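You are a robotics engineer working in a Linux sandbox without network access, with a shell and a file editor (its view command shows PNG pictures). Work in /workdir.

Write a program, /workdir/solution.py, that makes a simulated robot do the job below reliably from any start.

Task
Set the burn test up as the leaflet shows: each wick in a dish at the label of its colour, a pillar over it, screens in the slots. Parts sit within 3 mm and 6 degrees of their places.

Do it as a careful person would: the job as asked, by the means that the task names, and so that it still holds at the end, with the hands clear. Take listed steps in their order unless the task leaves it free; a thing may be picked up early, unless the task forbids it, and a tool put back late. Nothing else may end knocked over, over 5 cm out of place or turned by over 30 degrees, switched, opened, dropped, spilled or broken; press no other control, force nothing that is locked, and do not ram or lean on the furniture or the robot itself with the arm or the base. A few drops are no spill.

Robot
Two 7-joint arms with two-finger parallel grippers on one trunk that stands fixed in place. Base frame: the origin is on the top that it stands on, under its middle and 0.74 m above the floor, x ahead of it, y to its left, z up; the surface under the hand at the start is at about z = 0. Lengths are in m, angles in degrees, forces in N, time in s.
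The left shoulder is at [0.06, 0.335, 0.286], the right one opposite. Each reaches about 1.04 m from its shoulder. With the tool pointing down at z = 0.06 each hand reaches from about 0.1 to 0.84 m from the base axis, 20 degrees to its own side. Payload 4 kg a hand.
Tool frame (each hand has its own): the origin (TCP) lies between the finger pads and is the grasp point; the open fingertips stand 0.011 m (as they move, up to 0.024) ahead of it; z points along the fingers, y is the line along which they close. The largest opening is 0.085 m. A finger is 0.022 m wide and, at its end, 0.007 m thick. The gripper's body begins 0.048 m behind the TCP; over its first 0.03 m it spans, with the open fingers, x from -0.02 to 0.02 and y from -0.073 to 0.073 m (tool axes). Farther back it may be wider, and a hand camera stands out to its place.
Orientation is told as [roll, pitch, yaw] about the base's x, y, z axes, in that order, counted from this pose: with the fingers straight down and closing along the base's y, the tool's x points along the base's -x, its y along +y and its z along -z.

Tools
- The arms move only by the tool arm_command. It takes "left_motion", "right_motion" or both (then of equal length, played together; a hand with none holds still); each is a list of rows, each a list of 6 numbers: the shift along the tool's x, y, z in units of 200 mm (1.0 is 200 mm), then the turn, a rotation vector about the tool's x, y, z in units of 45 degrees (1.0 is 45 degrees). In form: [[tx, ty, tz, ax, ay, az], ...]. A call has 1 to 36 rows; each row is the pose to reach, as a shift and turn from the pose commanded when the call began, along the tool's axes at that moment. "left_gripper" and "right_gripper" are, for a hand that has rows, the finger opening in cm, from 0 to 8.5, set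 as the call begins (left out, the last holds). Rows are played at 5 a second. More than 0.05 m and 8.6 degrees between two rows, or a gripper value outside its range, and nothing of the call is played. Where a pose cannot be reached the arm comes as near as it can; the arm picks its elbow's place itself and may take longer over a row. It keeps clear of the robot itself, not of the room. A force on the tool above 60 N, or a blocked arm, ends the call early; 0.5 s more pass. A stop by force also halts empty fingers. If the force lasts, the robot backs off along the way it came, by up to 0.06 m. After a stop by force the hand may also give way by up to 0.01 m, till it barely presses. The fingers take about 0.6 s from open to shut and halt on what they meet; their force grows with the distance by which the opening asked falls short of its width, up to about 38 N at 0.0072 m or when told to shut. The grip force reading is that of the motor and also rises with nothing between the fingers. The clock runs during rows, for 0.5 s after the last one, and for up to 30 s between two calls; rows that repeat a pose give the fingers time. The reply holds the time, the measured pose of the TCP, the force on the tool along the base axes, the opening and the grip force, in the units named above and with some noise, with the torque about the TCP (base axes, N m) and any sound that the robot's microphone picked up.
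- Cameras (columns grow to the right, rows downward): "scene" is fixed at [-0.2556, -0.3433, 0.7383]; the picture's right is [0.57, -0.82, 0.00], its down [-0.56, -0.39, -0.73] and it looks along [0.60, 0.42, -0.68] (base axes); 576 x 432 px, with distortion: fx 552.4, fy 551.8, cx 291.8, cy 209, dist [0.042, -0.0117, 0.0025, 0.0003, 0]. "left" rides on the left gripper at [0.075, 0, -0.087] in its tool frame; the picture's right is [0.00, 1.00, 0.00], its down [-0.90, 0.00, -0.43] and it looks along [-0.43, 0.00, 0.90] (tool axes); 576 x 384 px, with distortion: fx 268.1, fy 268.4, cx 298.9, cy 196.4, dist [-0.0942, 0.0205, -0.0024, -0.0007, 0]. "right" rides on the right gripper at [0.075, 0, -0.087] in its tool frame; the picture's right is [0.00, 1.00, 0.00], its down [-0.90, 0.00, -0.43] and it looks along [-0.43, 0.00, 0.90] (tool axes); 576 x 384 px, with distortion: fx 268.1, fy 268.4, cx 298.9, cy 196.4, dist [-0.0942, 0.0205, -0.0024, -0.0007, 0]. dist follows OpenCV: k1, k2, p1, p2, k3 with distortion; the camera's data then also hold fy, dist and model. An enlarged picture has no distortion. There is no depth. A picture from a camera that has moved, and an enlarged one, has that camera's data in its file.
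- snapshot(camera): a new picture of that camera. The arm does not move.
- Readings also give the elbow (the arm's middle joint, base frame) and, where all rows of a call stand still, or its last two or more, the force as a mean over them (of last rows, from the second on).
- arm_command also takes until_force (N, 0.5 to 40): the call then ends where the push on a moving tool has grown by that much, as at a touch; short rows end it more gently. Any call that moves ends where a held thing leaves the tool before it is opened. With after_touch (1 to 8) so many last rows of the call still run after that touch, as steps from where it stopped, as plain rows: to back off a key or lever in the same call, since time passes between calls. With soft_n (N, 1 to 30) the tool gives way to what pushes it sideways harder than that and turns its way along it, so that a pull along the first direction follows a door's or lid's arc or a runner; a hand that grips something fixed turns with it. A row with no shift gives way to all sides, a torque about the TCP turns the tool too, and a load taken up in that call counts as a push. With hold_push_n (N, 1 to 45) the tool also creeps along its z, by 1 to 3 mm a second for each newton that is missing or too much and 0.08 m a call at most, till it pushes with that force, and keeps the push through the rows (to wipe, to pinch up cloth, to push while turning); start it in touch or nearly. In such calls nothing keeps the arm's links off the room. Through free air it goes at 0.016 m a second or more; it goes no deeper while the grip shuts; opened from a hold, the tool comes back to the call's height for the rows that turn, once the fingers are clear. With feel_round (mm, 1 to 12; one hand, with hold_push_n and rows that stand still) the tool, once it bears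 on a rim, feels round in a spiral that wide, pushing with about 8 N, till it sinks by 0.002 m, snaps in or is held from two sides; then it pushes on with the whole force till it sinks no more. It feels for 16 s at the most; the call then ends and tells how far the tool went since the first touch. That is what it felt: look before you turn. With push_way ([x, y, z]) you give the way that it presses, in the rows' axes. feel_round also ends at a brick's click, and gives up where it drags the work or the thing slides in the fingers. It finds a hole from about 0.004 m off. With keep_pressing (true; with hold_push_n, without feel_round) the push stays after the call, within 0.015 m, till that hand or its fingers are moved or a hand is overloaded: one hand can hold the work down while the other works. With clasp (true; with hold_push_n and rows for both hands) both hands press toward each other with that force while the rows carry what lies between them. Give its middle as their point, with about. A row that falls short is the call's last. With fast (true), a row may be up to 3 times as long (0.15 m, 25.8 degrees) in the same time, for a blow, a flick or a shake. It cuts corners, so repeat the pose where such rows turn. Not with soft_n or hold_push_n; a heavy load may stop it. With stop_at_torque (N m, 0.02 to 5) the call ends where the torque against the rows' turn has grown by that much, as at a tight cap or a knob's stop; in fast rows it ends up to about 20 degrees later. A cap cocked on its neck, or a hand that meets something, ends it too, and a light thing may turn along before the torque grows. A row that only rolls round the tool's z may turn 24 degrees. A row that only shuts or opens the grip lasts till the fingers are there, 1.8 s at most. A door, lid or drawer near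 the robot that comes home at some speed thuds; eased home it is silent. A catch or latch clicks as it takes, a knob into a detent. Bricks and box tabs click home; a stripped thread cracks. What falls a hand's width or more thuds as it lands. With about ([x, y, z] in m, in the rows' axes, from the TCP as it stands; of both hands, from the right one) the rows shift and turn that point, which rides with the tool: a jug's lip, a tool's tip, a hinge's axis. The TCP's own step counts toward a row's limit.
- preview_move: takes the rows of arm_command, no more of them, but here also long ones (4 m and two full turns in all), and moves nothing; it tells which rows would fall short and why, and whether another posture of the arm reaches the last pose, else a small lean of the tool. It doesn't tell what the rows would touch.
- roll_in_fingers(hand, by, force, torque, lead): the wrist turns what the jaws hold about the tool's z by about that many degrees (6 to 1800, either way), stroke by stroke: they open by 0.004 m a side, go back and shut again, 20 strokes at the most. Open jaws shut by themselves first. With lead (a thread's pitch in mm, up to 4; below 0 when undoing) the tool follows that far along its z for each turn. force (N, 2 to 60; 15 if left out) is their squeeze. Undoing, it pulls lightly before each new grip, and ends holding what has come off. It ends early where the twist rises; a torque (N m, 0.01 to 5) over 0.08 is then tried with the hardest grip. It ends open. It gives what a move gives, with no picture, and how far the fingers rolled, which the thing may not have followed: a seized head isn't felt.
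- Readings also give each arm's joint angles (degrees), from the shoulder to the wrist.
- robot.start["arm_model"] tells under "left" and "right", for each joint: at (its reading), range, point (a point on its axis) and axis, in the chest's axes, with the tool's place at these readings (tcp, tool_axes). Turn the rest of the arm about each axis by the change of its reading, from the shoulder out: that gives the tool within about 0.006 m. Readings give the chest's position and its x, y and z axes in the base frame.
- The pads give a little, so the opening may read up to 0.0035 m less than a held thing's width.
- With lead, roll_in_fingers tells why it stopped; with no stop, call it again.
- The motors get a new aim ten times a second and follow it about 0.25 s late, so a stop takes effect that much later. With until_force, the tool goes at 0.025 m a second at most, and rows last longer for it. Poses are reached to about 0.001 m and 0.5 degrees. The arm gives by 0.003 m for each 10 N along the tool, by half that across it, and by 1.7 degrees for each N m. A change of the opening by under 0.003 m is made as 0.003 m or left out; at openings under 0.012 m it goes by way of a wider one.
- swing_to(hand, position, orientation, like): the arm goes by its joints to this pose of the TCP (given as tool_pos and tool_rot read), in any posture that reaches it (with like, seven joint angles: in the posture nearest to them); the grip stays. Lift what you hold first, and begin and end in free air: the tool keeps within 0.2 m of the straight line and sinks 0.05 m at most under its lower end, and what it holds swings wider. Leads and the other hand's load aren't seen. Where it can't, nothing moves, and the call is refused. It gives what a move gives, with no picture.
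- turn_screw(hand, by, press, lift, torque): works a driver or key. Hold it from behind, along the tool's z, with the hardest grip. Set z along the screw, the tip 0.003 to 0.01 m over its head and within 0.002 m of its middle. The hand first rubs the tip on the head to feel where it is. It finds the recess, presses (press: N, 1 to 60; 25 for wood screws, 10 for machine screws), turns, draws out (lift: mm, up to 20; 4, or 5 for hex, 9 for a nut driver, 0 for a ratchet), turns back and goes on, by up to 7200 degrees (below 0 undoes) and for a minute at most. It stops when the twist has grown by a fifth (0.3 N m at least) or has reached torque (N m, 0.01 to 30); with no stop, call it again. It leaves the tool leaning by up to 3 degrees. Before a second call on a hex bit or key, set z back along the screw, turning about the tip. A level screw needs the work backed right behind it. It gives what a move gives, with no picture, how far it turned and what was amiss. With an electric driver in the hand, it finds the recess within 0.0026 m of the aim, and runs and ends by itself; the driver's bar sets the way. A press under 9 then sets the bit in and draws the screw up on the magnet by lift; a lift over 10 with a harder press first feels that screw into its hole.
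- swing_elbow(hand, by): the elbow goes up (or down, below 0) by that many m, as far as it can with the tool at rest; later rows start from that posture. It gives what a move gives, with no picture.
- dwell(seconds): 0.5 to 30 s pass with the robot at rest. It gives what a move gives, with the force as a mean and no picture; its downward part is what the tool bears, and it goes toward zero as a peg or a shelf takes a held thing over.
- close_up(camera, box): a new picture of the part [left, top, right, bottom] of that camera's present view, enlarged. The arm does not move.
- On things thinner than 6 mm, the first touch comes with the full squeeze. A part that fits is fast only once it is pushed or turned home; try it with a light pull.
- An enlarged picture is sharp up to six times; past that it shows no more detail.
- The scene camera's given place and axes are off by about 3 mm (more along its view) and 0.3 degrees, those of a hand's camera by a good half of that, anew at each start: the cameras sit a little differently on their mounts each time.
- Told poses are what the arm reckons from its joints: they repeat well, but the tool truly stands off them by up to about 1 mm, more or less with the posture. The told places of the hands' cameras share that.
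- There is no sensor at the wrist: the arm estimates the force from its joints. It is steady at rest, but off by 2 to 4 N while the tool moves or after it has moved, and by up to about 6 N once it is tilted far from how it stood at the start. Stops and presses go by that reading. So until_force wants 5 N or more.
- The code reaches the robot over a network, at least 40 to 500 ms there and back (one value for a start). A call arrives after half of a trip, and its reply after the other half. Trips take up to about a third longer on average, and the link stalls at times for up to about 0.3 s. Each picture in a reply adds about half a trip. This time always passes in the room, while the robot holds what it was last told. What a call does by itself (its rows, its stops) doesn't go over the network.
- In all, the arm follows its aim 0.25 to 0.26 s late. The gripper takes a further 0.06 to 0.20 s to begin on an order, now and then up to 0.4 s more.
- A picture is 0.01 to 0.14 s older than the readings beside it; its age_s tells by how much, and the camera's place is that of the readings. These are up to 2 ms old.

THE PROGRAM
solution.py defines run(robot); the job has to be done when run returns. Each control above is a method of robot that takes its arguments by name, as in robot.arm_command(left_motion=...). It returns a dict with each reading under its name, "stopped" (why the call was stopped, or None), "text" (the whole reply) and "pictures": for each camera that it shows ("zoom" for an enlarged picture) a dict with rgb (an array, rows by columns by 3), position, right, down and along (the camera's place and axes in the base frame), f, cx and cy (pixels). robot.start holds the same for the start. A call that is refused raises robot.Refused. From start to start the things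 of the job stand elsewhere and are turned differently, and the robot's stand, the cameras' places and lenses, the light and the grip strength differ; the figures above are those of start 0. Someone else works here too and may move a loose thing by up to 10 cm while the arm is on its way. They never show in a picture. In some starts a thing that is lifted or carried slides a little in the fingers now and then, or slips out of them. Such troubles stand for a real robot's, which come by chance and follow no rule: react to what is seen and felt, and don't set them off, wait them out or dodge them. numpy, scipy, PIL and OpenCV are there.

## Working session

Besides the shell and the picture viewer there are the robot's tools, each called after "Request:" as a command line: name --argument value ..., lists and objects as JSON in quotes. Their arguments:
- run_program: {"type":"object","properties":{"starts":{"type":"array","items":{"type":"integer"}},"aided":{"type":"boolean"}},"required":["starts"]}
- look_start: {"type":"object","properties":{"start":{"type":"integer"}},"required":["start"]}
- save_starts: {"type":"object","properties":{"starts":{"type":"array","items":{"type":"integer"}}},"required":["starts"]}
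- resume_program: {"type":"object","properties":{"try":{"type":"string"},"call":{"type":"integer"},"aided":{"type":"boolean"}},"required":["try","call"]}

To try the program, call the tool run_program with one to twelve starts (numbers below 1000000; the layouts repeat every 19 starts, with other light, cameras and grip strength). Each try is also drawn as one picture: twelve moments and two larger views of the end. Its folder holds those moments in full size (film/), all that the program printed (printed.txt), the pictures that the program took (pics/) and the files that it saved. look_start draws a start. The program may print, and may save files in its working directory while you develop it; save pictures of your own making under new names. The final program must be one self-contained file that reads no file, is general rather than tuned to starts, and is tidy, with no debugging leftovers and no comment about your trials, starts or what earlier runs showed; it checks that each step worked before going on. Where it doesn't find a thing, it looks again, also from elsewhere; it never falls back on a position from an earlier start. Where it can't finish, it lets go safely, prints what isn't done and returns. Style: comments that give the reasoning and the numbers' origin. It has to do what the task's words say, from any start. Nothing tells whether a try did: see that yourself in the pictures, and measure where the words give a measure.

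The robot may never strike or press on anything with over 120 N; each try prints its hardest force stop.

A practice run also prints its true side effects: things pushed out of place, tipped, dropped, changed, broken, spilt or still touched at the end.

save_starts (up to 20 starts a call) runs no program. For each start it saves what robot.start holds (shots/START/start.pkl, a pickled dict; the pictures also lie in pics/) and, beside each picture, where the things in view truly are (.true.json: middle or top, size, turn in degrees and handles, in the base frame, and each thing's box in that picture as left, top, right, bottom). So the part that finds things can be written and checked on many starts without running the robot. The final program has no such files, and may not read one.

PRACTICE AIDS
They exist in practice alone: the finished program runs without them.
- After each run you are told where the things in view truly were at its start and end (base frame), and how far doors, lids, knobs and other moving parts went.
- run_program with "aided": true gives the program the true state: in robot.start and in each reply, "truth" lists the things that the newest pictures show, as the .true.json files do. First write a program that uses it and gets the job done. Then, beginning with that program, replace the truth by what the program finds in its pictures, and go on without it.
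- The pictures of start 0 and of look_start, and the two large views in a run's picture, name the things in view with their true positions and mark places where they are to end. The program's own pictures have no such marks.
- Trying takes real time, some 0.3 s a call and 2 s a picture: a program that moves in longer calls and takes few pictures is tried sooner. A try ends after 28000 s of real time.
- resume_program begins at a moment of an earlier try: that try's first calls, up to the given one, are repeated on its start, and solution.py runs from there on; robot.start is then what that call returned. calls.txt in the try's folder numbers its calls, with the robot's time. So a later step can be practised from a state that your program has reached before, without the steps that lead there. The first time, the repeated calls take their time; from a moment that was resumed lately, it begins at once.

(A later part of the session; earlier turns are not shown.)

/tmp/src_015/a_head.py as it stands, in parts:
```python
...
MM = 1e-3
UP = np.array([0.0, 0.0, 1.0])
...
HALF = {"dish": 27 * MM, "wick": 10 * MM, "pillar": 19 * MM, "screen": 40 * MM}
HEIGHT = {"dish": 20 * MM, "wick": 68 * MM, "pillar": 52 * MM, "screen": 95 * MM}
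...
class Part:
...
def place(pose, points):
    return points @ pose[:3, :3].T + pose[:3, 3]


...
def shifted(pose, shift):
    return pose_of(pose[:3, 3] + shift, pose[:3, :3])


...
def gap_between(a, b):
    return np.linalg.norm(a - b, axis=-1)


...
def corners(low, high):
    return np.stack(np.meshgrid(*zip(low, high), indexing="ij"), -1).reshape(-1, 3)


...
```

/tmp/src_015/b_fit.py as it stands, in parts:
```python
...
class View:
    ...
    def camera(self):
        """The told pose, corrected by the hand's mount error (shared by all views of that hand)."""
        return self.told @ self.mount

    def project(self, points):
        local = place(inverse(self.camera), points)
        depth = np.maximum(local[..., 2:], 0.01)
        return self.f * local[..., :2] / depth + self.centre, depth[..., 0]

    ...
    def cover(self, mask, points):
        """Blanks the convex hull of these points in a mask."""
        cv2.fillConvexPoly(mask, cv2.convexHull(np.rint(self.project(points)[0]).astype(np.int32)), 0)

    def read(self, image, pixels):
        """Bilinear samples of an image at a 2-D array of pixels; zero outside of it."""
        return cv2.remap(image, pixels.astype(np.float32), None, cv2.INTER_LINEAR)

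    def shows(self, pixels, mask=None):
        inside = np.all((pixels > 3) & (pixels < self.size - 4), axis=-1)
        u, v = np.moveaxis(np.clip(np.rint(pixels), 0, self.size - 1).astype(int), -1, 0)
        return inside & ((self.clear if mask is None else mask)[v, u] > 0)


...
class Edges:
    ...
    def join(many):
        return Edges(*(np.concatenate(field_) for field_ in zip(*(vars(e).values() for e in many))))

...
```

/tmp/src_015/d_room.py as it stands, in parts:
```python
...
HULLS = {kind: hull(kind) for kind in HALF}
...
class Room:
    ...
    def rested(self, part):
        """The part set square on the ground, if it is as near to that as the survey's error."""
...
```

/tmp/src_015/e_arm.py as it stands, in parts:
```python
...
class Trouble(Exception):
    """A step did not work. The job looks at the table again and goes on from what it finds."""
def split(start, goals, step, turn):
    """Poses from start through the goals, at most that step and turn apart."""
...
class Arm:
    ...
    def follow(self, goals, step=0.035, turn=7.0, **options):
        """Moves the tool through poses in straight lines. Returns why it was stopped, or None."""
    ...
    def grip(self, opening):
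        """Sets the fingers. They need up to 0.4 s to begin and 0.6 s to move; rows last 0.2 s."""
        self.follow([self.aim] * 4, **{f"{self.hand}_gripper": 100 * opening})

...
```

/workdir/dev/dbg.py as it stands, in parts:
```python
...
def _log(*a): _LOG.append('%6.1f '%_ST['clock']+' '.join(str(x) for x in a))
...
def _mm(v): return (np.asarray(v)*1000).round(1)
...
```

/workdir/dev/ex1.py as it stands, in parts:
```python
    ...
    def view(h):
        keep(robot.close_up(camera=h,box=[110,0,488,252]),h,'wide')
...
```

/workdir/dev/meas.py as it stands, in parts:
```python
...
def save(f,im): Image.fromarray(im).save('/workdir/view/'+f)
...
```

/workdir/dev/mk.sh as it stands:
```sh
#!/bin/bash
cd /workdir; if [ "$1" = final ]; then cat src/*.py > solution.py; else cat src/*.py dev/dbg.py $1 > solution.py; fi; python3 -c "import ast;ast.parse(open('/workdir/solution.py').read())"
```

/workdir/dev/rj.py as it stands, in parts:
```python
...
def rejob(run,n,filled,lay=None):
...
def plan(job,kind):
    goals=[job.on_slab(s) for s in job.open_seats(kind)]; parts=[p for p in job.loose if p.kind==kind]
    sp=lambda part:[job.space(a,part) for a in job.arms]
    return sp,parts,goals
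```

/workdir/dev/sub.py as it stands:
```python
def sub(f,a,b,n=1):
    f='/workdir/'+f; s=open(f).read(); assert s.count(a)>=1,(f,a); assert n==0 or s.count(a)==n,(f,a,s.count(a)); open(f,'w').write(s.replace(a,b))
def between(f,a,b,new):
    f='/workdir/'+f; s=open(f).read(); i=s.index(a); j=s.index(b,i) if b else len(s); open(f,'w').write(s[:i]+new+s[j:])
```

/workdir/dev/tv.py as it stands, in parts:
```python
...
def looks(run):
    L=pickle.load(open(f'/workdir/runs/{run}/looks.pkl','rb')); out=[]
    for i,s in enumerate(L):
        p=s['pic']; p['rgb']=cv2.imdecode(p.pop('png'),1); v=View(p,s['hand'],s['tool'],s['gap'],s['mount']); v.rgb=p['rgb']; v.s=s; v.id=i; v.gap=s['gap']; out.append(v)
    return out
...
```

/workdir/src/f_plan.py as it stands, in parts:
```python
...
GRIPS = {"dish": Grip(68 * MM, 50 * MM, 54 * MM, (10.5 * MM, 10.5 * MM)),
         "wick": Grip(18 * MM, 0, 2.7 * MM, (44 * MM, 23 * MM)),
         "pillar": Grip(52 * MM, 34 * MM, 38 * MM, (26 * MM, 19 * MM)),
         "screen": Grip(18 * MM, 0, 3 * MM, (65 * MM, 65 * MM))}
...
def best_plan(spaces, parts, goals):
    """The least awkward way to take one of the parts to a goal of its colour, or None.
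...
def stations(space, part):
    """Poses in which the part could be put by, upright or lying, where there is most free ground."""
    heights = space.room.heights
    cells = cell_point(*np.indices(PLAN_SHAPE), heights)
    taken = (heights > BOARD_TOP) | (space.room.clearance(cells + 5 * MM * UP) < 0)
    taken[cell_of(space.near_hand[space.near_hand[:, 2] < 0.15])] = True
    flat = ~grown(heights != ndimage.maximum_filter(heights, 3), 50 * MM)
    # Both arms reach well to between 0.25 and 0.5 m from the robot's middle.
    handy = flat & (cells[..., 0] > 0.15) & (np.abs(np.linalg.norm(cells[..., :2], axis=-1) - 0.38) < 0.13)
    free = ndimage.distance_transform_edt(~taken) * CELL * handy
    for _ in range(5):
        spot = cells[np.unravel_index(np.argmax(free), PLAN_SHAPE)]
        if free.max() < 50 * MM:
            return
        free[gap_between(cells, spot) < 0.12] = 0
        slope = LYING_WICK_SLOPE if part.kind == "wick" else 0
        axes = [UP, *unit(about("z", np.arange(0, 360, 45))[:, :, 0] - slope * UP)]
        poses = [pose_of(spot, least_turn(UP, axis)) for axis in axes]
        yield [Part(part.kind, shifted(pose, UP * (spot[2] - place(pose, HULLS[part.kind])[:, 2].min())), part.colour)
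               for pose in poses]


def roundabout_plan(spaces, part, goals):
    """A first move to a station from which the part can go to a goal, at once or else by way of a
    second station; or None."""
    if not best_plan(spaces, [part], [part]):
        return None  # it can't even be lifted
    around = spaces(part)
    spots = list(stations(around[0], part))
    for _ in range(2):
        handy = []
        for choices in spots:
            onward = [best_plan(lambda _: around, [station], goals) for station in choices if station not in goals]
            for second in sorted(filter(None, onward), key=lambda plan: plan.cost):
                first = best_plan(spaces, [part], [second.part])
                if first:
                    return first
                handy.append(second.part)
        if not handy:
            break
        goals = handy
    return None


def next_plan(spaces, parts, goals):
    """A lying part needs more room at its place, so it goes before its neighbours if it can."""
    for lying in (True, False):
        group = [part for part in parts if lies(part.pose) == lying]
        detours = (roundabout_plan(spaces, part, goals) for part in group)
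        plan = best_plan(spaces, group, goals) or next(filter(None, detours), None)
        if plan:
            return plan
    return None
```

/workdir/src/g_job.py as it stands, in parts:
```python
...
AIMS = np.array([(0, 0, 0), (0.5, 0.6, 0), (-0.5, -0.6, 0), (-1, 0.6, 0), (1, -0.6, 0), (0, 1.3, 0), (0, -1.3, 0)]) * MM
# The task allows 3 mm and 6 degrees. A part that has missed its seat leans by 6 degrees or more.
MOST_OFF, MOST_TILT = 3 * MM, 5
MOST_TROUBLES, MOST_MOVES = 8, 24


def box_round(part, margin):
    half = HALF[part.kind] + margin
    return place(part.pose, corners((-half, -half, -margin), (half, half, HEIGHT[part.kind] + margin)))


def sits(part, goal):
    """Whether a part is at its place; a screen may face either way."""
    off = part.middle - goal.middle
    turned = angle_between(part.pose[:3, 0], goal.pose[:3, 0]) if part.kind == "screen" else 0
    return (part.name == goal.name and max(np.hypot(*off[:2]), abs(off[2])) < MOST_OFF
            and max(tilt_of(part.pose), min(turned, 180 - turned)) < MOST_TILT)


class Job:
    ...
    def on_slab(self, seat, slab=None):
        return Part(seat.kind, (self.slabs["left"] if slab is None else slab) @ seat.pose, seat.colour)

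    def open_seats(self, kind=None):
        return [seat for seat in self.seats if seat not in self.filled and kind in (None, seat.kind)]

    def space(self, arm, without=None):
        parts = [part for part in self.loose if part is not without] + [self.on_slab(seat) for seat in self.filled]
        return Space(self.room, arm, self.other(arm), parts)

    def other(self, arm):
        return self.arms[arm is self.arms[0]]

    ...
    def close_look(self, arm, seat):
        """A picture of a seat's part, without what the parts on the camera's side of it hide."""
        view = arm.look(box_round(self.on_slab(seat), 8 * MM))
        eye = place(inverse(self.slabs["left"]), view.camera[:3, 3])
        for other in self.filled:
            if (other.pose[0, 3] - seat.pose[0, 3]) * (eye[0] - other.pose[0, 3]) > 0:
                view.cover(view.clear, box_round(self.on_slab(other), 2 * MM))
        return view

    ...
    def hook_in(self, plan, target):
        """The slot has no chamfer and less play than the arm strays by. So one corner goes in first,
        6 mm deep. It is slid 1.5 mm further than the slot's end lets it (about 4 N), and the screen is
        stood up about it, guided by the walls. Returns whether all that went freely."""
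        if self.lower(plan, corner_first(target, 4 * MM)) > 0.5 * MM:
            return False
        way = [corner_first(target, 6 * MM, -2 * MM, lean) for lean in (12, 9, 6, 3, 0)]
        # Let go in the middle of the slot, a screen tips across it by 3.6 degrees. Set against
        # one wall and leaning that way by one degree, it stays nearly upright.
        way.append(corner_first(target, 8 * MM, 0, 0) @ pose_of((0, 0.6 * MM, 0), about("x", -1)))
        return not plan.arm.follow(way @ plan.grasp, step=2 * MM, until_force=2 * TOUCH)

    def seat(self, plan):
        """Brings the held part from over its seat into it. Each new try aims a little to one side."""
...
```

View /workdir/view/a.png

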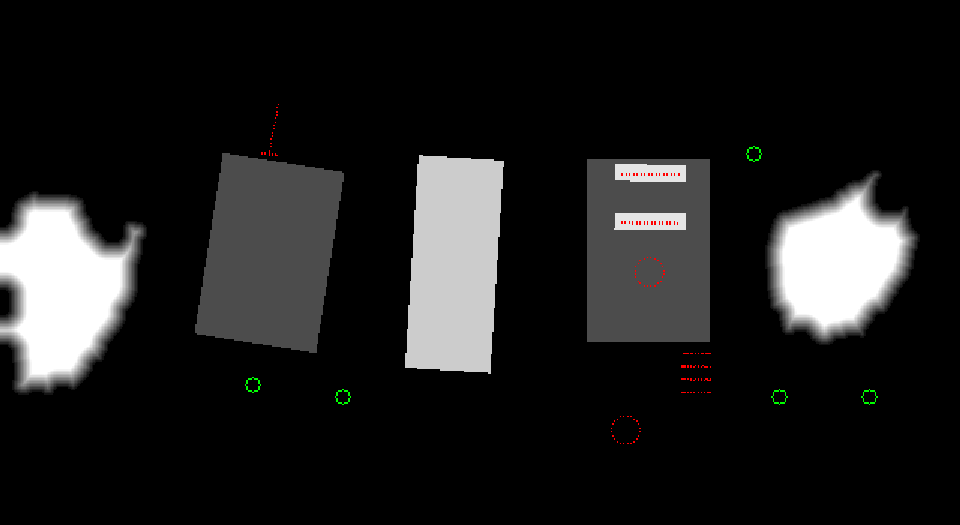

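```bash
cd /workdir; cat dev/sub.py; cat > /tmp/e.py <<'E'
exec(open('/workdir/dev/sub.py').read())
sub('g_job.py','''# The task allows 3 mm and 6 degrees. A part that has missed its seat leans by 6 degrees or more.
MOST_OFF, MOST_TILT = 3 * MM, 5
MOST_TROUBLES, MOST_MOVES = 8, 24
''','''# The seats themselves keep a part within the task's 3 mm and 6 degrees: the loosest, a slot, lets a
# screen lean by 3.6 degrees, which moves its middle by 2.4 mm, and the pictures add up to 1.5 mm.
# A part that has missed its seat stands over 3 mm too high or leans by 6 degrees or more.
MOST_ASIDE, MOST_UP, MOST_TILT = 4 * MM, 3 * MM, 5
MOST_TROUBLES, MOST_MOVES = 14, 35
''')
sub('g_job.py','''    half = HALF[part.kind] + margin
    return place(part.pose, corners((-half, -half, -margin), (half, half, HEIGHT[part.kind] + margin)))
''','''    points = HULLS[part.kind]
    return place(part.pose, corners(points.min(axis=0) - margin, points.max(axis=0) + margin))
''')
sub('g_job.py','''max(np.hypot(*off[:2]), abs(off[2])) < MOST_OFF''','''np.hypot(*off[:2]) < MOST_ASIDE and abs(off[2]) < MOST_UP''')
sub('g_job.py','''view.cover(view.clear, box_round(self.on_slab(other), 2 * MM))''','''view.cover(view.clear, box_round(self.on_slab(other), 4 * MM))''')
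between('g_job.py','''        # Let go in the middle of the slot''','''        return not plan.arm.follow(way @ plan.grasp''','')
sub('f_plan.py','''        yield [Part(part.kind, shifted(pose, UP * (spot[2] - place(pose, HULLS[part.kind])[:, 2].min())), part.colour)
               for pose in poses]
''','''        poses = [shifted(pose, UP * (spot[2] - place(pose, HULLS[part.kind])[:, 2].min())) for pose in poses]
        yield [space.room.rested(Part(part.kind, pose, part.colour)) for pose in poses]


def just_over(station):
    """The goal for a station: 1 mm higher, so that fingers which reach down to the ground at the
    source have room there too. The last bit is felt."""
    return Part(station.kind, shifted(station.pose, MM * UP), station.colour)
''')
between('f_plan.py','''    for _ in range(2):
        handy = []''','''def next_plan''','''    handy = []
    for _ in range(2):
        for choices in spots:
            onward = [best_plan(lambda _: around, [station], goals) for station in choices if station not in handy]
            for second in sorted(filter(None, onward), key=lambda plan: plan.cost):
                first = best_plan(spaces, [part], [just_over(second.part)])
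                if first:
                    return first
                handy.append(second.part)
        if not handy:
            break
        goals = [just_over(station) for station in handy]
    return None


''')
E
python3 /tmp/e.py; grep -n -B2 -A8 "def hook_in" src/g_job.py | tail -5; grep -n -A20 "^def roundabout_plan" src/f_plan.py | tail -16; grep -h -B12 "left the tool" runs/01[57]*/log.txt | grep -E "PLAN|STOPPED" | cut -c1-90 | awk '/PLAN/{p=$3" "$4} /STOPPED/{print p, $6}' | tr '\n' ';'
```

```text
def sub(f,a,b,n=1):
    f='/workdir/'+f; s=open(f).read(); assert s.count(a)>=1,(f,a); assert n==0 or s.count(a)==n,(f,a,s.count(a)); open(f,'w').write(s.replace(a,b))
def between(f,a,b,new):
    f='/workdir/'+f; s=open(f).read(); i=s.index(a); j=s.index(b,i) if b else len(s); open(f,'w').write(s[:i]+new+s[j:])
266-        if self.lower(plan, corner_first(target, 4 * MM)) > 0.5 * MM:
267-            return False
268-        way = [corner_first(target, 6 * MM, -2 * MM, lean) for lean in (12, 9, 6, 3, 0)]
269-        # Let go in the middle of the slot, a screen tips across it by 3.6 degrees. Set against
270-        # one wall and leaning that way by one degree, it stays nearly upright.
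273-    around = spaces(part)
274-    spots = list(stations(around[0], part))
275-    for _ in range(2):
276-        handy = []
277-        for choices in spots:
278-            onward = [best_plan(lambda _: around, [station], goals) for station in choices if station not in goals]
279-            for second in sorted(filter(None, onward), key=lambda plan: plan.cost):
280-                first = best_plan(spaces, [part], [second.part])
281-                if first:
282-                    return first
283-                handy.append(second.part)
284-        if not handy:
285-            break
286-        goals = handy
287-    return None
288-
dish right 4;red wick 5;blue wick 25;blue wick 27;screen right 4;dish right 10;red wick 4;green wick 5;screen right 5;screen right 5;screen right 5;dish right 12;blue wick 12;red wick 7;blue wick 17;screen right 5;blue wick 5;blue wick 5;pillar left 5;blue wick 26;screen right 5;pillar right 1;Traceback (most recent call last):
  File "/tmp/e.py", line 2, in <module>
    sub('g_job.py','''# The task allows 3 mm and 6 degrees. A part that has missed its seat leans by 6 degrees or more.
    ~~~^^^^^^^^^^^^^^^^^^^^^^^^^^^^^^^^^^^^^^^^^^^^^^^^^^^^^^^^^^^^^^^^^^^^^^^^^^^^^^^^^^^^^^^^^^^^^^^^^^^^^^^^^^^^^^^^
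    MOST_OFF, MOST_TILT = 3 * MM, 5
    ^^^^^^^^^^^^^^^^^^^^^^^^^^^^^^^
    ...<5 lines>...
    MOST_TROUBLES, MOST_MOVES = 14, 35
    ^^^^^^^^^^^^^^^^^^^^^^^^^^^^^^^^^^
    ''')
    ^^^^
  File "<string>", line 2, in sub
FileNotFoundError: [Errno 2] No such file or directory: '/workdir/g_job.py'
```

```bash
cd /workdir; sed -i "s/sub('\([a-g]_\)/sub('src\/\1/; s/between('\([a-g]_\)/between('src\/\1/" /tmp/e.py; cat >> /tmp/e.py <<'E'
between('src/g_job.py','''        for seat in self.open_seats():
            for part in [part for part in self.loose if sits''','''        if self.filled and not self.inspect''','''        for seat in self.open_seats():
            for part in [part for part in self.loose if sits(part, self.on_slab(seat))]:
                self.loose.remove(part)
                self.filled.add(seat)
                if seat.kind == "pillar":  # only the dish and the wick that it hides can hold it there
                    self.filled.update(other for other in self.seats if other.pose[0, 3] == seat.pose[0, 3])
''')
E
python3 /tmp/e.py
cat > dev/drop.py <<'E'

# ---- dev: drop things on purpose
import random
_DROP=dict(dish=0.4,wick=0.4,pillar=0.4,screen=0.6); _DONE={}
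_move=Arm.move
def _dropping(arm,goals,**k):
    kind=_ST['tag'].split()[-1] if _ST['tag'] else ''
    if k.get('step')==0.025:
        rnd=random.Random(int(abs(arm.tool[0,3])*1e6))
        if _DONE.get(kind,0)<2 and rnd.random()<_DROP[kind]:
            _DONE[kind]=_DONE.get(kind,0)+1
            poses=split(arm.aim,goals,0.025,6); n=rnd.randrange(2,len(poses))
            arm.follow(poses[:n],**k); _log('DROP',kind,n,len(poses),_mm(arm.tool[:3,3]))
            arm.follow([arm.aim]*3,**{arm.hand+'_gripper':100*GRIPS[kind].wide})
            arm.grip(GRIPS[kind].shut)
            raise Trouble('dropped a %s'%kind)
    return _move(arm,goals,**k)
Arm.move=_dropping
MOST_TROUBLES=12
_pr=print
def print(*a):
    if 'Trouble' in a[0]: _log('PRINT',*a)
    else: _pr(*a)
E
dev/mk.sh dev/drop.py; python3 - <<'E'
exec(open('/workdir/dev/rj.py').read())
job=rejob('017_start39',3,[0,1,2,3,4]); sp,parts,goals=plan(job,'wick'); pl=next_plan(sp,parts,goals); print(pl.lean,pl.goal.middle)
E
grep -c "" runs/015_start29/log.txt; grep -E "SURVEY|PLAN|PRINT" runs/015_start29/log.txt | cut -c1-200 | sed -n 1,14p
```

```text
-80 [0.166  0.5157 0.007 ]
382
  77.2 SURVEY [('dish', [374.0, 404.0, 18.0], 0), ('dish', [156.0, 375.0, 18.0], 0), ('dish', [266.0, 417.0, 19.0], 0), ('green wick', [198.0, 506.0, 43.0], 0), ('red wick', [112.0, 483.0, 6.0], 97), 
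  77.2 PLAN dish left lean 10 tilt 0 cost 0.4 [374.3 404.4  18.3] -> [357.3 225.9  25. ] 
 123.8 PLAN dish right lean -20 tilt 0 cost 0.8 [266.  417.1  19. ] -> [263.6 190.9  25. ] 
 147.7 PRINT Trouble: the right arm was stopped: stopped in row 12 (right hand): the held thing left the tool; the commanded pose is now the measured one
 199.8 SURVEY [('dish', [273.0, 339.0, 16.0], 15), ('dish', [156.0, 375.0, 19.0], 0), ('green wick', [198.0, 506.0, 43.0], 0), ('red wick', [111.0, 482.0, 6.0], 97), ('blue wick', [360.0, 550.0, 6.0],
 199.8 PLAN dish right lean 10 tilt 15 cost 0.3 [273.2 338.8  15.9] -> [169.9 155.9  25. ] 
 226.5 PRINT Trouble: the dish is not where it was
 281.8 SURVEY [('dish', [215.0, 274.0, 10.0], 0), ('dish', [157.0, 375.0, 19.0], 0), ('green wick', [198.0, 506.0, 43.0], 0), ('red wick', [112.0, 483.0, 6.0], 97), ('blue wick', [360.0, 549.0, 6.0], 
 281.8 PLAN dish right lean 0 tilt 0 cost 0.0 [215.4 273.9  10. ] -> [263.6 190.9  25. ] 
 325.9 PLAN dish right lean 30 tilt 0 cost 1.4 [156.6 374.9  18.7] -> [169.9 155.9  25. ] 
 355.4 PLAN blue wick left lean 60 tilt 97 cost 3.6 [359.9 549.2   6.1] -> [357.3 225.9  53. ] 
 386.2 PRINT Trouble: the left arm was stopped: stopped in row 12 (left hand): the held thing left the tool; the commanded pose is now the measured one
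 439.0 SURVEY [('green wick', [198.0, 506.0, 43.0], 0), ('red wick', [111.0, 483.0, 6.0], 97), ('blue wick', [355.0, 462.0, 16.0], 97), ('pillar', [73.0, -98.0, 26.0], 0), ('pillar', [160.0, -139.0, 3
 439.0 PLAN blue wick left lean 50 tilt 97 cost 3.4 [354.7 461.9  15.7] -> [357.3 225.9  53. ] 
```

Request:
run_program --starts '[43,45,47,49,46,48,50,52]' --aided true

```text
start 43: the program ran to its end; ended at 1309 s after 725 calls; force stops 0; side effects: none; picture: runs/018_start43/film.png
truly, at the start (base frame, m): burn test slab middle [0.309, 0.172, 0.012], turned -170.0 degrees; drip dish middle [0.224, 0.339, 0.019], turned 157.0 degrees; red test wick middle [0.237, 0.417, 0.043], turned -118.0 degrees; test pillar middle [0.24, -0.127, 0.035], turned -89.0 degrees; drip dish middle [0.367, 0.302, 0.019], turned 74.0 degrees; green test wick middle [0.4, 0.41, 0.043], turned -35.0 degrees; test pillar middle [0.275, -0.229, 0.035], turned -56.0 degrees; drip dish middle [0.449, 0.301, 0.019], turned -177.0 degrees; blue test wick middle [0.463, 0.386, 0.043], turned 16.0 degrees; test pillar middle [0.299, -0.17, 0.035], turned -89.0 degrees; draught screen middle [0.364, -0.169, 0.057], turned -89.0 degrees; draught screen middle [0.429, -0.167, 0.057], turned -89.0 degrees; burn test leaflet middle [0.631, 0.065, 0.133], turned -90.0 degrees; green t-shirt middle [0.344, -0.393, 0.036], its own corners (two of the hem, then the upper outer ends) [[0.264, -0.39, 0.003], [0.339, -0.371, 0.002], [0.362, -0.493, 0.001], [0.284, -0.322, 0.003]], the middle of its top edge [0.437, -0.447, 0.002], 18% lying open; screen board middle [0.331, -0.17, 0.014], turned -89.0 degrees; dish board middle [0.343, 0.364, 0.005], turned -95.0 degrees
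truly, at the end (base frame, m): burn test slab middle [0.309, 0.172, 0.012], turned -170.0 degrees; drip dish middle [0.31, 0.164, 0.025], turned 152.0 degrees; red test wick middle [0.41, 0.18, 0.053], turned -173.0 degrees; test pillar middle [0.24, -0.127, 0.035], turned -89.0 degrees; drip dish middle [0.211, 0.148, 0.025], turned 129.0 degrees; green test wick middle [0.311, 0.164, 0.053], turned -87.0 degrees; test pillar middle [0.275, -0.229, 0.035], turned -56.0 degrees; drip dish middle [0.409, 0.181, 0.025], turned 152.0 degrees; blue test wick middle [0.379, 0.291, 0.01], turned 9.0 degrees; test pillar middle [0.299, -0.17, 0.035], turned -89.0 degrees; draught screen middle [0.364, -0.169, 0.057], turned -89.0 degrees; draught screen middle [0.429, -0.167, 0.057], turned -89.0 degrees; green t-shirt middle [0.344, -0.393, 0.036], its own corners (two of the hem, then the upper outer ends) [[0.264, -0.39, 0.003], [0.339, -0.371, 0.002], [0.362, -0.493, 0.001], [0.284, -0.322, 0.003]], the middle of its top edge [0.437, -0.447, 0.002], 18% lying open; dish board middle [0.343, 0.364, 0.005], turned -95.0 degrees; screen board middle [0.331, -0.17, 0.014], turned -89.0 degrees; burn test leaflet middle [0.631, 0.065, 0.133], turned -90.0 degrees
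1309 Not done: blue wick, pillar, pillar, pillar, screen, screen

start 45: the program ran to its end; ended at 1602 s after 878 calls; force stops 0; side effects: none; picture: runs/018_start45/film.png
truly, at the start (base frame, m): burn test slab middle [0.347, 0.213, 0.012], turned 18.0 degrees; drip dish middle [0.265, 0.425, 0.019], turned -90.0 degrees; red test wick middle [0.269, 0.485, 0.043], turned -139.0 degrees; test pillar middle [0.148, -0.015, 0.026], turned 126.0 degrees; drip dish middle [0.351, 0.435, 0.019], turned 22.0 degrees; green test wick middle [0.317, 0.543, 0.043], turned 145.0 degrees; test pillar middle [0.26, -0.09, 0.035], turned -90.0 degrees; drip dish middle [0.445, 0.404, 0.019], turned 25.0 degrees; blue test wick middle [0.467, 0.52, 0.043], turned 124.0 degrees; test pillar middle [0.318, -0.045, 0.035], turned -90.0 degrees; draught screen middle [0.384, -0.045, 0.057], turned -90.0 degrees; draught screen middle [0.449, -0.045, 0.057], turned -90.0 degrees; burn test leaflet middle [0.63, 0.25, 0.133], turned -89.0 degrees; screen board middle [0.35, -0.045, 0.014], turned -90.0 degrees; dish board middle [0.35, 0.465, 0.005], turned -90.0 degrees; green t-shirt middle [0.344, -0.293, 0.036], its own corners (two of the hem, then the upper outer ends) [[0.264, -0.29, 0.003], [0.339, -0.271, 0.002], [0.362, -0.393, 0.001], [0.284, -0.222, 0.003]], the middle of its top edge [0.437, -0.347, 0.002], 18% lying open
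truly, at the end (base frame, m): burn test slab middle [0.347, 0.213, 0.012], turned 18.0 degrees; drip dish middle [0.249, 0.19, 0.025], turned -41.0 degrees; red test wick middle [0.249, 0.19, 0.053], turned 143.0 degrees; test pillar middle [0.249, 0.19, 0.048], turned 159.0 degrees; drip dish middle [0.344, 0.221, 0.025], turned -31.0 degrees; green test wick middle [0.344, 0.221, 0.053], turned 76.0 degrees; test pillar middle [0.439, 0.25, 0.048], turned -43.0 degrees; drip dish middle [0.439, 0.251, 0.025], turned -2.0 degrees; blue test wick middle [0.439, 0.25, 0.053], turned 84.0 degrees; test pillar middle [0.344, 0.221, 0.048], turned -57.0 degrees; draught screen middle [0.296, 0.201, 0.056], turned -72.0 degrees; draught screen middle [0.421, 0.121, 0.002], turned -176.0 degrees; green t-shirt middle [0.344, -0.293, 0.036], its own corners (two of the hem, then the upper outer ends) [[0.264, -0.29, 0.003], [0.339, -0.271, 0.002], [0.362, -0.393, 0.001], [0.284, -0.222, 0.003]], the middle of its top edge [0.437, -0.347, 0.002], 18% lying open; burn test leaflet middle [0.63, 0.25, 0.133], turned -89.0 degrees; dish board middle [0.35, 0.465, 0.005], turned -90.0 degrees; screen board middle [0.35, -0.045, 0.014], turned -90.0 degrees
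1602 Not done: screen

start 47: the program ran to its end; ended at 1636 s after 897 calls; force stops 0; side effects: none; picture: runs/018_start47/film.png
truly, at the start (base frame, m): burn test slab middle [0.246, 0.188, 0.012], turned -179.0 degrees; drip dish middle [0.255, 0.357, 0.019], turned -69.0 degrees; red test wick middle [0.269, 0.487, 0.043], turned -31.0 degrees; test pillar middle [0.218, -0.118, 0.035], turned -119.0 degrees; drip dish middle [0.383, 0.346, 0.019], turned -79.0 degrees; green test wick middle [0.41, 0.463, 0.043], turned 105.0 degrees; test pillar middle [0.247, -0.186, 0.035], turned -83.0 degrees; drip dish middle [0.479, 0.377, 0.019], turned 36.0 degrees; blue test wick middle [0.445, 0.483, 0.043], turned 82.0 degrees; test pillar middle [0.299, -0.134, 0.035], turned -83.0 degrees; draught screen middle [0.364, -0.126, 0.057], turned -83.0 degrees; draught screen middle [0.428, -0.117, 0.057], turned -83.0 degrees; green t-shirt middle [0.344, -0.343, 0.036], its own corners (two of the hem, then the upper outer ends) [[0.264, -0.34, 0.003], [0.34, -0.321, 0.002], [0.362, -0.443, 0.001], [0.285, -0.272, 0.003]], the middle of its top edge [0.438, -0.396, 0.002], 18% lying open; burn test leaflet middle [0.63, 0.16, 0.133], turned -90.0 degrees; screen board middle [0.331, -0.13, 0.014], turned -83.0 degrees; dish board middle [0.369, 0.424, 0.005], turned -91.0 degrees
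truly, at the end (base frame, m): burn test slab middle [0.246, 0.188, 0.012], turned -179.0 degrees; drip dish middle [0.146, 0.177, 0.025], turned -22.0 degrees; red test wick middle [0.346, 0.183, 0.053], turned -99.0 degrees; test pillar middle [0.346, 0.184, 0.048], turned -70.0 degrees; drip dish middle [0.347, 0.182, 0.025], turned -108.0 degrees; green test wick middle [0.247, 0.18, 0.053], turned 47.0 degrees; test pillar middle [0.248, 0.18, 0.048], turned 24.0 degrees; drip dish middle [0.247, 0.18, 0.025], turned 33.0 degrees; blue test wick middle [0.147, 0.177, 0.053], turned -36.0 degrees; test pillar middle [0.147, 0.178, 0.048], turned -40.0 degrees; draught screen middle [0.194, 0.182, 0.056], turned -89.0 degrees; draught screen middle [0.422, 0.148, 0.015], turned 168.0 degrees; green t-shirt middle [0.344, -0.343, 0.036], its own corners (two of the hem, then the upper outer ends) [[0.264, -0.34, 0.003], [0.34, -0.321, 0.002], [0.362, -0.443, 0.001], [0.285, -0.272, 0.003]], the middle of its top edge [0.438, -0.396, 0.002], 18% lying open; screen board middle [0.331, -0.13, 0.014], turned -83.0 degrees; dish board middle [0.369, 0.424, 0.005], turned -91.0 degrees
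1636 Not done: screen

start 49: the program ran to its end; ended at 1048 s after 559 calls; force stops 0; side effects: none; picture: runs/018_start49/film.png
truly, at the start (base frame, m): burn test slab middle [0.345, 0.233, 0.012], turned -7.0 degrees; drip dish middle [0.257, 0.39, 0.019], turned -110.0 degrees; red test wick middle [0.239, 0.524, 0.043], turned 64.0 degrees; test pillar middle [0.136, -0.016, 0.026], turned 146.0 degrees; drip dish middle [0.331, 0.398, 0.019], turned 92.0 degrees; green test wick middle [0.285, 0.506, 0.043], turned 122.0 degrees; test pillar middle [0.232, -0.129, 0.035], turned 156.0 degrees; drip dish middle [0.424, 0.391, 0.019], turned -103.0 degrees; blue test wick middle [0.449, 0.529, 0.043], turned -21.0 degrees; test pillar middle [0.31, -0.074, 0.035], turned -88.0 degrees; draught screen middle [0.375, -0.072, 0.057], turned -88.0 degrees; draught screen middle [0.44, -0.07, 0.057], turned -88.0 degrees; burn test leaflet middle [0.617, 0.201, 0.133], turned -94.0 degrees; screen board middle [0.342, -0.073, 0.014], turned -88.0 degrees; green t-shirt middle [0.344, -0.293, 0.036], its own corners (two of the hem, then the upper outer ends) [[0.264, -0.29, 0.003], [0.339, -0.271, 0.002], [0.362, -0.393, 0.001], [0.285, -0.222, 0.003]], the middle of its top edge [0.438, -0.346, 0.002], 18% lying open; dish board middle [0.337, 0.453, 0.005], turned -91.0 degrees
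truly, at the end (base frame, m): burn test slab middle [0.345, 0.233, 0.012], turned -7.0 degrees; drip dish middle [0.346, 0.241, 0.025], turned -117.0 degrees; red test wick middle [0.239, 0.524, 0.043], turned 64.0 degrees; test pillar middle [0.136, -0.016, 0.026], turned 146.0 degrees; drip dish middle [0.445, 0.23, 0.025], turned 64.0 degrees; green test wick middle [0.285, 0.506, 0.043], turned 122.0 degrees; test pillar middle [0.232, -0.129, 0.035], turned 156.0 degrees; drip dish middle [0.506, 0.292, 0.027], turned -29.0 degrees; blue test wick middle [0.449, 0.529, 0.043], turned -21.0 degrees; test pillar middle [0.31, -0.074, 0.035], turned -88.0 degrees; draught screen middle [0.375, -0.072, 0.057], turned -88.0 degrees; draught screen middle [0.44, -0.07, 0.057], turned -88.0 degrees; burn test leaflet middle [0.617, 0.201, 0.133], turned -94.0 degrees; green t-shirt middle [0.344, -0.293, 0.036], its own corners (two of the hem, then the upper outer ends) [[0.264, -0.29, 0.003], [0.339, -0.271, 0.002], [0.362, -0.393, 0.001], [0.285, -0.222, 0.003]], the middle of its top edge [0.438, -0.346, 0.002], 18% lying open; dish board middle [0.337, 0.453, 0.005], turned -91.0 degrees; screen board middle [0.342, -0.073, 0.014], turned -88.0 degrees
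1048 Not done: dish, red wick, green wick, blue wick, pillar, pillar, pillar, screen, screen

start 46: the program ran to its end; ended at 1277 s after 717 calls; force stops 0; side effects: none; picture: runs/018_start46/film.png
truly, at the start (base frame, m): burn test slab middle [0.254, 0.167, 0.012], turned 179.0 degrees; drip dish middle [0.235, 0.31, 0.018], turned 43.0 degrees; red test wick middle [0.302, 0.379, 0.043], turned -99.0 degrees; test pillar middle [0.148, -0.098, 0.026], turned 26.0 degrees; drip dish middle [0.364, 0.349, 0.019], turned -89.0 degrees; green test wick middle [0.345, 0.413, 0.043], turned -59.0 degrees; test pillar middle [0.257, -0.19, 0.035], turned -90.0 degrees; drip dish middle [0.462, 0.27, 0.017], turned 84.0 degrees; blue test wick middle [0.459, 0.399, 0.043], turned -127.0 degrees; test pillar middle [0.316, -0.145, 0.035], turned -90.0 degrees; draught screen middle [0.381, -0.145, 0.057], turned -90.0 degrees; draught screen middle [0.446, -0.146, 0.057], turned -90.0 degrees; burn test leaflet middle [0.613, 0.082, 0.133], turned -90.0 degrees; green t-shirt middle [0.344, -0.393, 0.036], its own corners (two of the hem, then the upper outer ends) [[0.264, -0.39, 0.003], [0.34, -0.371, 0.002], [0.362, -0.493, 0.001], [0.285, -0.322, 0.003]], the middle of its top edge [0.438, -0.446, 0.002], 18% lying open; screen board middle [0.348, -0.145, 0.014], turned -90.0 degrees; dish board middle [0.364, 0.365, 0.005], turned -94.0 degrees
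truly, at the end (base frame, m): burn test slab middle [0.254, 0.167, 0.012], turned 179.0 degrees; drip dish middle [0.154, 0.16, 0.025], turned 118.0 degrees; red test wick middle [0.354, 0.157, 0.053], turned -144.0 degrees; test pillar middle [0.355, 0.157, 0.048], turned 70.0 degrees; drip dish middle [0.254, 0.159, 0.025], turned -88.0 degrees; green test wick middle [0.255, 0.159, 0.053], turned -81.0 degrees; test pillar middle [0.255, 0.159, 0.048], turned 8.0 degrees; drip dish middle [0.353, 0.157, 0.025], turned 161.0 degrees; blue test wick middle [0.155, 0.16, 0.053], turned 154.0 degrees; test pillar middle [0.154, 0.16, 0.048], turned -56.0 degrees; draught screen middle [0.203, 0.164, 0.057], turned -91.0 degrees; draught screen middle [0.301, 0.163, 0.056], turned -91.0 degrees; green t-shirt middle [0.344, -0.393, 0.036], its own corners (two of the hem, then the upper outer ends) [[0.264, -0.39, 0.003], [0.34, -0.371, 0.002], [0.362, -0.493, 0.001], [0.285, -0.322, 0.003]], the middle of its top edge [0.438, -0.446, 0.002], 18% lying open; screen board middle [0.347, -0.145, 0.014], turned -91.0 degrees; dish board middle [0.364, 0.365, 0.005], turned -94.0 degrees; burn test leaflet middle [0.613, 0.082, 0.133], turned -90.0 degrees
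1277 The burn test is set up.

start 48: the program crashed; ended at 312 s after 149 calls; force stops 0; side effects: none; picture: runs/018_start48/film.png
truly, at the start (base frame, m): burn test slab middle [0.266, 0.184, 0.012], turned 20.0 degrees; drip dish middle [0.156, 0.375, 0.019], turned 134.0 degrees; test pillar middle [0.073, -0.099, 0.026], turned 62.0 degrees; drip dish middle [0.266, 0.418, 0.019], turned -7.0 degrees; green test wick middle [0.198, 0.506, 0.043], turned -94.0 degrees; test pillar middle [0.16, -0.14, 0.035], turned -90.0 degrees; drip dish middle [0.374, 0.405, 0.019], turned -121.0 degrees; blue test wick middle [0.36, 0.55, 0.005], turned 2.0 degrees; test pillar middle [0.218, -0.095, 0.035], turned -90.0 degrees; draught screen middle [0.284, -0.095, 0.057], turned -90.0 degrees; draught screen middle [0.349, -0.095, 0.057], turned -90.0 degrees; burn test leaflet middle [0.533, 0.131, 0.133], turned -90.0 degrees; screen board middle [0.25, -0.095, 0.014], turned -90.0 degrees; dish board middle [0.27, 0.431, 0.005], turned -96.0 degrees; green t-shirt middle [0.244, -0.343, 0.036], its own corners (two of the hem, then the upper outer ends) [[0.164, -0.34, 0.003], [0.24, -0.321, 0.002], [0.262, -0.443, 0.001], [0.185, -0.272, 0.003]], the middle of its top edge [0.338, -0.396, 0.002], 18% lying open
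truly, at the end (base frame, m): burn test slab middle [0.266, 0.184, 0.012], turned 20.0 degrees; drip dish middle [0.17, 0.157, 0.025], turned -175.0 degrees; test pillar middle [0.073, -0.099, 0.026], turned 62.0 degrees; drip dish middle [0.263, 0.191, 0.025], turned -61.0 degrees; green test wick middle [0.198, 0.506, 0.043], turned -94.0 degrees; test pillar middle [0.16, -0.14, 0.035], turned -90.0 degrees; drip dish middle [0.357, 0.227, 0.025], turned -161.0 degrees; blue test wick middle [0.357, 0.225, 0.054], turned 102.0 degrees; test pillar middle [0.218, -0.095, 0.035], turned -90.0 degrees; draught screen middle [0.284, -0.095, 0.057], turned -90.0 degrees; draught screen middle [0.349, -0.095, 0.057], turned -90.0 degrees; burn test leaflet middle [0.533, 0.131, 0.133], turned -90.0 degrees; dish board middle [0.27, 0.431, 0.005], turned -96.0 degrees; green t-shirt middle [0.244, -0.343, 0.036], its own corners (two of the hem, then the upper outer ends) [[0.164, -0.34, 0.003], [0.24, -0.321, 0.002], [0.262, -0.443, 0.001], [0.185, -0.272, 0.003]], the middle of its top edge [0.338, -0.396, 0.002], 18% lying open; screen board middle [0.25, -0.095, 0.014], turned -90.0 degrees
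311 A blue wick is askew.
Traceback (most recent call last):
  File "solution.py", line 1722, in run
    try: _run(_Robot(robot))
         ~~~~^^^^^^^^^^^^^^^
  File "solution.py", line 1622, in run
    job.work()
    ~~~~~~~~^^
  File "solution.py", line 1613, in work
    self.step()
    ~~~~~~~~~^^
  File "solution.py", line 1607, in step
    self.transfer(plan, seats.get(plan.goal))
    ~~~~~~~~~~~~~^^^^^^^^^^^^^^^^^^^^^^^^^^^^
  File "solution.py", line 1669, in g
    r=f(self,*a,**k)
  File "solution.py", line 1591, in transfer
    if not self.inspect([seat], arm):
           ~~~~~~~~~~~~^^^^^^^^^^^^^
  File "solution.py", line 1669, in g
    r=f(self,*a,**k)
  File "solution.py", line 1477, in inspect
    self.loose += [seen] * there
                  ~~~~~~~^~~~~~~
TypeError: can't multiply sequence by non-int of type 'numpy.bool'

start 50: the program crashed; ended at 735 s after 412 calls; force stops 0; side effects: none; picture: runs/018_start50/film.png
truly, at the start (base frame, m): burn test slab middle [0.313, 0.108, 0.012], turned 92.0 degrees; drip dish middle [0.214, 0.344, 0.019], turned -172.0 degrees; red test wick middle [0.262, 0.485, 0.005], turned 1.0 degrees; test pillar middle [0.089, -0.098, 0.026], turned -116.0 degrees; drip dish middle [0.338, 0.322, 0.019], turned -86.0 degrees; green test wick middle [0.333, 0.407, 0.043], turned -86.0 degrees; test pillar middle [0.26, -0.19, 0.035], turned -90.0 degrees; drip dish middle [0.416, 0.355, 0.019], turned 85.0 degrees; blue test wick middle [0.399, 0.445, 0.043], turned 89.0 degrees; test pillar middle [0.318, -0.145, 0.035], turned -90.0 degrees; draught screen middle [0.384, -0.145, 0.057], turned -90.0 degrees; draught screen middle [0.449, -0.145, 0.057], turned -90.0 degrees;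 burn test leaflet middle [0.615, 0.184, 0.133], turned -87.0 degrees; screen board middle [0.35, -0.145, 0.014], turned -90.0 degrees; green t-shirt middle [0.344, -0.393, 0.036], its own corners (two of the hem, then the upper outer ends) [[0.264, -0.39, 0.003], [0.34, -0.371, 0.002], [0.362, -0.493, 0.001], [0.285, -0.322, 0.003]], the middle of its top edge [0.438, -0.446, 0.002], 18% lying open; dish board middle [0.336, 0.362, 0.005], turned -86.0 degrees
truly, at the end (base frame, m): burn test slab middle [0.313, 0.108, 0.012], turned 92.0 degrees; drip dish middle [0.306, 0.108, 0.025], turned -98.0 degrees; red test wick middle [0.333, 0.032, 0.041], turned 141.0 degrees; test pillar middle [0.295, -0.004, 0.054], turned -45.0 degrees; drip dish middle [0.302, 0.208, 0.025], turned -85.0 degrees; green test wick middle [0.306, 0.108, 0.053], turned -147.0 degrees; test pillar middle [0.26, -0.19, 0.035], turned -90.0 degrees; drip dish middle [0.31, 0.008, 0.025], turned 27.0 degrees; blue test wick middle [0.302, 0.208, 0.053], turned 57.0 degrees; test pillar middle [0.318, -0.145, 0.035], turned -90.0 degrees; draught screen middle [0.384, -0.145, 0.057], turned -90.0 degrees; draught screen middle [0.449, -0.145, 0.057], turned -90.0 degrees; dish board middle [0.336, 0.362, 0.005], turned -86.0 degrees; screen board middle [0.35, -0.145, 0.014], turned -90.0 degrees; burn test leaflet middle [0.615, 0.184, 0.133], turned -87.0 degrees; green t-shirt middle [0.344, -0.393, 0.036], its own corners (two of the hem, then the upper outer ends) [[0.264, -0.39, 0.003], [0.34, -0.371, 0.002], [0.362, -0.493, 0.001], [0.285, -0.322, 0.003]], the middle of its top edge [0.438, -0.446, 0.002], 18% lying open
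733 A red wick is not at its place.
Traceback (most recent call last):
  File "solution.py", line 1722, in run
    try: _run(_Robot(robot))
         ~~~~^^^^^^^^^^^^^^^
  File "solution.py", line 1622, in run
    job.work()
    ~~~~~~~~^^
  File "solution.py", line 1610, in work
    self.survey()
    ~~~~~~~~~~~^^
  File "solution.py", line 1669, in g
    r=f(self,*a,**k)
  File "solution.py", line 1371, in survey
    if self.filled and not self.inspect(self.exposed()):
                           ~~~~~~~~~~~~^^^^^^^^^^^^^^^^
  File "solution.py", line 1669, in g
    r=f(self,*a,**k)
  File "solution.py", line 1477, in inspect
    self.loose += [seen] * there
                  ~~~~~~~^~~~~~~
TypeError: can't multiply sequence by non-int of type 'numpy.bool'

start 52: the program ran to its end; ended at 1421 s after 892 calls; force stops 0; side effects: none; picture: runs/018_start52/film.png
truly, at the start (base frame, m): burn test slab middle [0.316, 0.161, 0.012], turned -20.0 degrees; drip dish middle [0.254, 0.393, 0.019], turned -131.0 degrees; red test wick middle [0.281, 0.484, 0.043], turned 90.0 degrees; test pillar middle [0.186, -0.088, 0.026], turned 15.0 degrees; drip dish middle [0.338, 0.375, 0.019], turned -91.0 degrees; green test wick middle [0.372, 0.436, 0.043], turned -163.0 degrees; test pillar middle [0.183, -0.146, 0.019], turned -91.0 degrees; drip dish middle [0.473, 0.366, 0.016], turned -63.0 degrees; blue test wick middle [0.431, 0.475, 0.043], turned 98.0 degrees; test pillar middle [0.318, -0.095, 0.035], turned -90.0 degrees; draught screen middle [0.384, -0.095, 0.057], turned -90.0 degrees; draught screen middle [0.449, -0.095, 0.057], turned -90.0 degrees; burn test leaflet middle [0.625, 0.17, 0.133], turned -89.0 degrees; screen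 board middle [0.35, -0.095, 0.014], turned -90.0 degrees; green t-shirt middle [0.344, -0.343, 0.036], its own corners (two of the hem, then the upper outer ends) [[0.264, -0.34, 0.003], [0.339, -0.321, 0.002], [0.362, -0.443, 0.001], [0.284, -0.272, 0.003]], the middle of its top edge [0.437, -0.397, 0.002], 18% lying open; dish board middle [0.338, 0.415, 0.005], turned -91.0 degrees
truly, at the end (base frame, m): burn test slab middle [0.316, 0.161, 0.012], turned -20.0 degrees; drip dish middle [0.225, 0.202, 0.025], turned -136.0 degrees; red test wick middle [0.226, 0.202, 0.053], turned 46.0 degrees; test pillar middle [0.414, 0.134, 0.048], turned 55.0 degrees; drip dish middle [0.319, 0.168, 0.025], turned -141.0 degrees; green test wick middle [0.319, 0.169, 0.053], turned 148.0 degrees; test pillar middle [0.117, 0.385, 0.019], turned -2.0 degrees; drip dish middle [0.413, 0.135, 0.025], turned -67.0 degrees; blue test wick middle [0.414, 0.135, 0.053], turned 46.0 degrees; test pillar middle [0.32, 0.169, 0.048], turned -95.0 degrees; draught screen middle [0.384, -0.095, 0.057], turned -90.0 degrees; draught screen middle [0.449, -0.095, 0.057], turned -90.0 degrees; dish board middle [0.338, 0.415, 0.005], turned -91.0 degrees; yellow tea towel middle [0.332, 0.693, 0.021], its own corners [[0.427, 0.774, 0.001], [0.379, 0.686, 0.001], [0.384, 0.602, 0.001], [0.159, 0.749, 0.001]], 24% lying open
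1420 Not done: pillar, screen, screen
```

```bash
cd /workdir; cat > dev/story.py <<'E'
import sys,re
prev=None
for l in open('/workdir/runs/%s/log.txt'%sys.argv[1]):
    if re.search('PRINT|DROP|PLAN|SURVEY',l):
        l=l.rstrip()
        if 'SURVEY' in l:
            ks=sys.argv[2].split(',') if len(sys.argv)>2 else []
            l=l[:13]+' '+' '.join('%s%s/%s'%(a,re.sub(r'\.0|,','',b),c) for a,b,c in re.findall(r"\('(.*?)', (\[.*?\]), (\d+)\)",l) if any(k in a for k in ks))
        l=re.sub(r' +',' ',l); key=l.split(' ',2)[2] if l[0]==' ' else l.split(' ',1)[1]
        t=float(l.split()[0])
        if len(sys.argv)>3 and not float(sys.argv[3])<=t<=float(sys.argv[4]): continue
        print(l[:150])
E
python3 dev/story.py 018_start43 wick 300 850; echo; python3 dev/story.py 018_start49 dish 0 400; echo; python3 dev/story.py 018_start52 pillar 600 1100;  echo; python3 dev/story.py 018_start50 pillar,wick 400 1100
```

```text
 323.5 PLAN dish right lean -10 tilt 0 cost 0.3 [224.4 338.5 18.6] -> [310.6 163.4 25. ]
 372.2 PLAN dish right lean -10 tilt 0 cost 0.4 [368. 301.2 18.8] -> [211.9 146.9 25. ]
 421.6 PLAN green wick left lean 0 tilt 0 cost 0.5 [401.2 408.8 43. ] -> [310.6 163.4 53. ]
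 478.3 PLAN blue wick left lean 10 tilt 0 cost 0.6 [464.1 384.6 42.3] -> [211.9 146.9 53. ]
 495.5 DROP wick 16 26 [391.7 237.3 174. ]
 504.7 PRINT Trouble: dropped a wick
 578.3 SURVEY red wick[238 417 43]/0 blue wick[380 289 10]/89
 578.3 PLAN red wick left lean 20 tilt 0 cost 0.8 [238. 416.8 43. ] -> [409.2 179.8 53. ]
 630.9 PRINT Trouble: there is no free way to move a wick
 711.3 SURVEY blue wick[380 289 10]/89
 711.3 PRINT Trouble: there is no free way to move a wick
 794.8 SURVEY blue wick[380 289 10]/88
 794.8 PRINT Trouble: there is no free way to move a wick

 85.8 SURVEY dish[425 392 18]/0 dish[258 391 18]/0 dish[332 398 18]/0
 85.8 PLAN dish left lean 0 tilt 0 cost 0.3 [425.3 391.6 17.9] -> [446.4 229.1 25. ]
 122.0 DROP dish 3 9 [432.3 370.2 76. ]
 130.7 PRINT Trouble: dropped a dish
 170.0 SURVEY dish[258 390 17]/0 dish[333 398 17]/0
 170.0 PLAN dish left lean 10 tilt 0 cost 0.4 [332.7 397.5 17.3] -> [446.4 229.1 25. ]
 200.6 DROP dish 15 16 [443.9 244.7 76.7]
 209.3 PRINT Trouble: dropped a dish
 250.9 SURVEY dish[442 245 34]/0 dish[258 391 18]/0
 250.9 PLAN dish left lean 0 tilt 0 cost 0.2 [441.7 245.2 34. ] -> [446.4 229.1 25. ]
 309.0 PLAN dish right lean -10 tilt 0 cost 0.4 [257.8 391. 17.8] -> [347.1 241.3 25. ]
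 355.9 PRINT Trouble: a dish is not in sight

 611.2 PLAN pillar right lean 50 tilt 89 cost 4.0 [293.9 389.3 28.2] -> [319.2 168.6 48. ]
 633.9 DROP pillar 7 33 [306.4 349.6 142.3]
 641.5 PRINT Trouble: dropped a pillar
 713.4 SURVEY pillar[187 -89 26]/0 pillar[318 -96 35]/0 pillar[117 385 18]/90
 713.4 PLAN pillar left lean 0 tilt 0 cost 0.1 [186.6 -88.6 26. ] -> [413.2 134.6 48. ]
 775.2 PLAN pillar left lean 0 tilt 0 cost 0.5 [318.5 -95.6 35. ] -> [319.2 168.6 48. ]
 826.3 PRINT Trouble: there is no free way to move a pillar
 897.9 SURVEY pillar[117 384 18]/89
 897.9 PRINT Trouble: there is no free way to move a pillar
 968.7 SURVEY pillar[117 386 18]/90
 968.7 PRINT Trouble: there is no free way to move a pillar
1041.1 SURVEY pillar[117 385 18]/90
1041.1 PRINT Trouble: there is no free way to move a pillar

 409.2 DROP wick 11 15 [356.1 268.8 129.4]
 418.4 PRINT Trouble: dropped a wick
 489.5 SURVEY blue wick[355 270 34]/0 pillar[88 -98 26]/0 pillar[259 -190 35]/0 pillar[317 -145 35]/0
 489.5 PLAN blue wick right lean 0 tilt 0 cost 0.1 [354.9 269.6 34. ] -> [301.6 208.1 53. ]
 536.9 PLAN pillar left lean 0 tilt 0 cost 0.1 [ 88.4 -98. 26. ] -> [309.1 8.3 48. ]
 561.3 DROP pillar 9 23 [143.6 -85.9 153.7]
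 570.1 PRINT Trouble: dropped a pillar
 638.2 SURVEY pillar[258 -190 35]/0 pillar[146 -92 26]/0 pillar[317 -145 35]/0
 638.2 PLAN pillar left lean 0 tilt 0 cost 0.1 [146. -91.5 26. ] -> [309.1 8.3 48. ]
 656.8 DROP pillar 18 19 [299.3 -0.6 153.7]
 665.4 PRINT Trouble: dropped a pillar
 732.6 PRINT A red wick is not at its place.
```

```bash
cd /workdir; cat > /tmp/t2.py <<'E'
exec(open('/workdir/dev/rj.py').read())
ims=[]
def near(run,p,k=-1,size=300,half=0.09):
    V=looks(run); sw=[v for v in V if v.s['tag']=='sweep']; sw=sw[-12:]
    p=np.array(p); c=[v for v in sw if v.shows(v.project(p+corners((-.04,-.04,0),(.04,.04,0)))[0]).all()] or sw
    v=min(c,key=lambda v:gap_between(v.camera[:3,3],p)); uv,d=v.project(p); r=half*v.f/d; kk=size/2/r
    return lab(cv2.warpAffine(v.rgb,np.array([[kk,0,size/2-kk*uv[0]],[0,kk,size/2-kk*uv[1]]]),(size,size),flags=cv2.INTER_CUBIC),run[-2:])
for run,p in (('018_start43',(.379,.291,.01)),('018_start49',(.506,.292,.027)),('018_start52',(.117,.385,.019)),('018_start50',(.3,0,.04)),('018_start45',(.421,.121,.002)),('018_start47',(.422,.148,.015))):
    ims.append(near(run,p))
save('a.png',np.vstack([np.hstack(ims[:3]),np.hstack(ims[3:])]))
E
python3 /tmp/t2.py
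```

```text
(no output)
```

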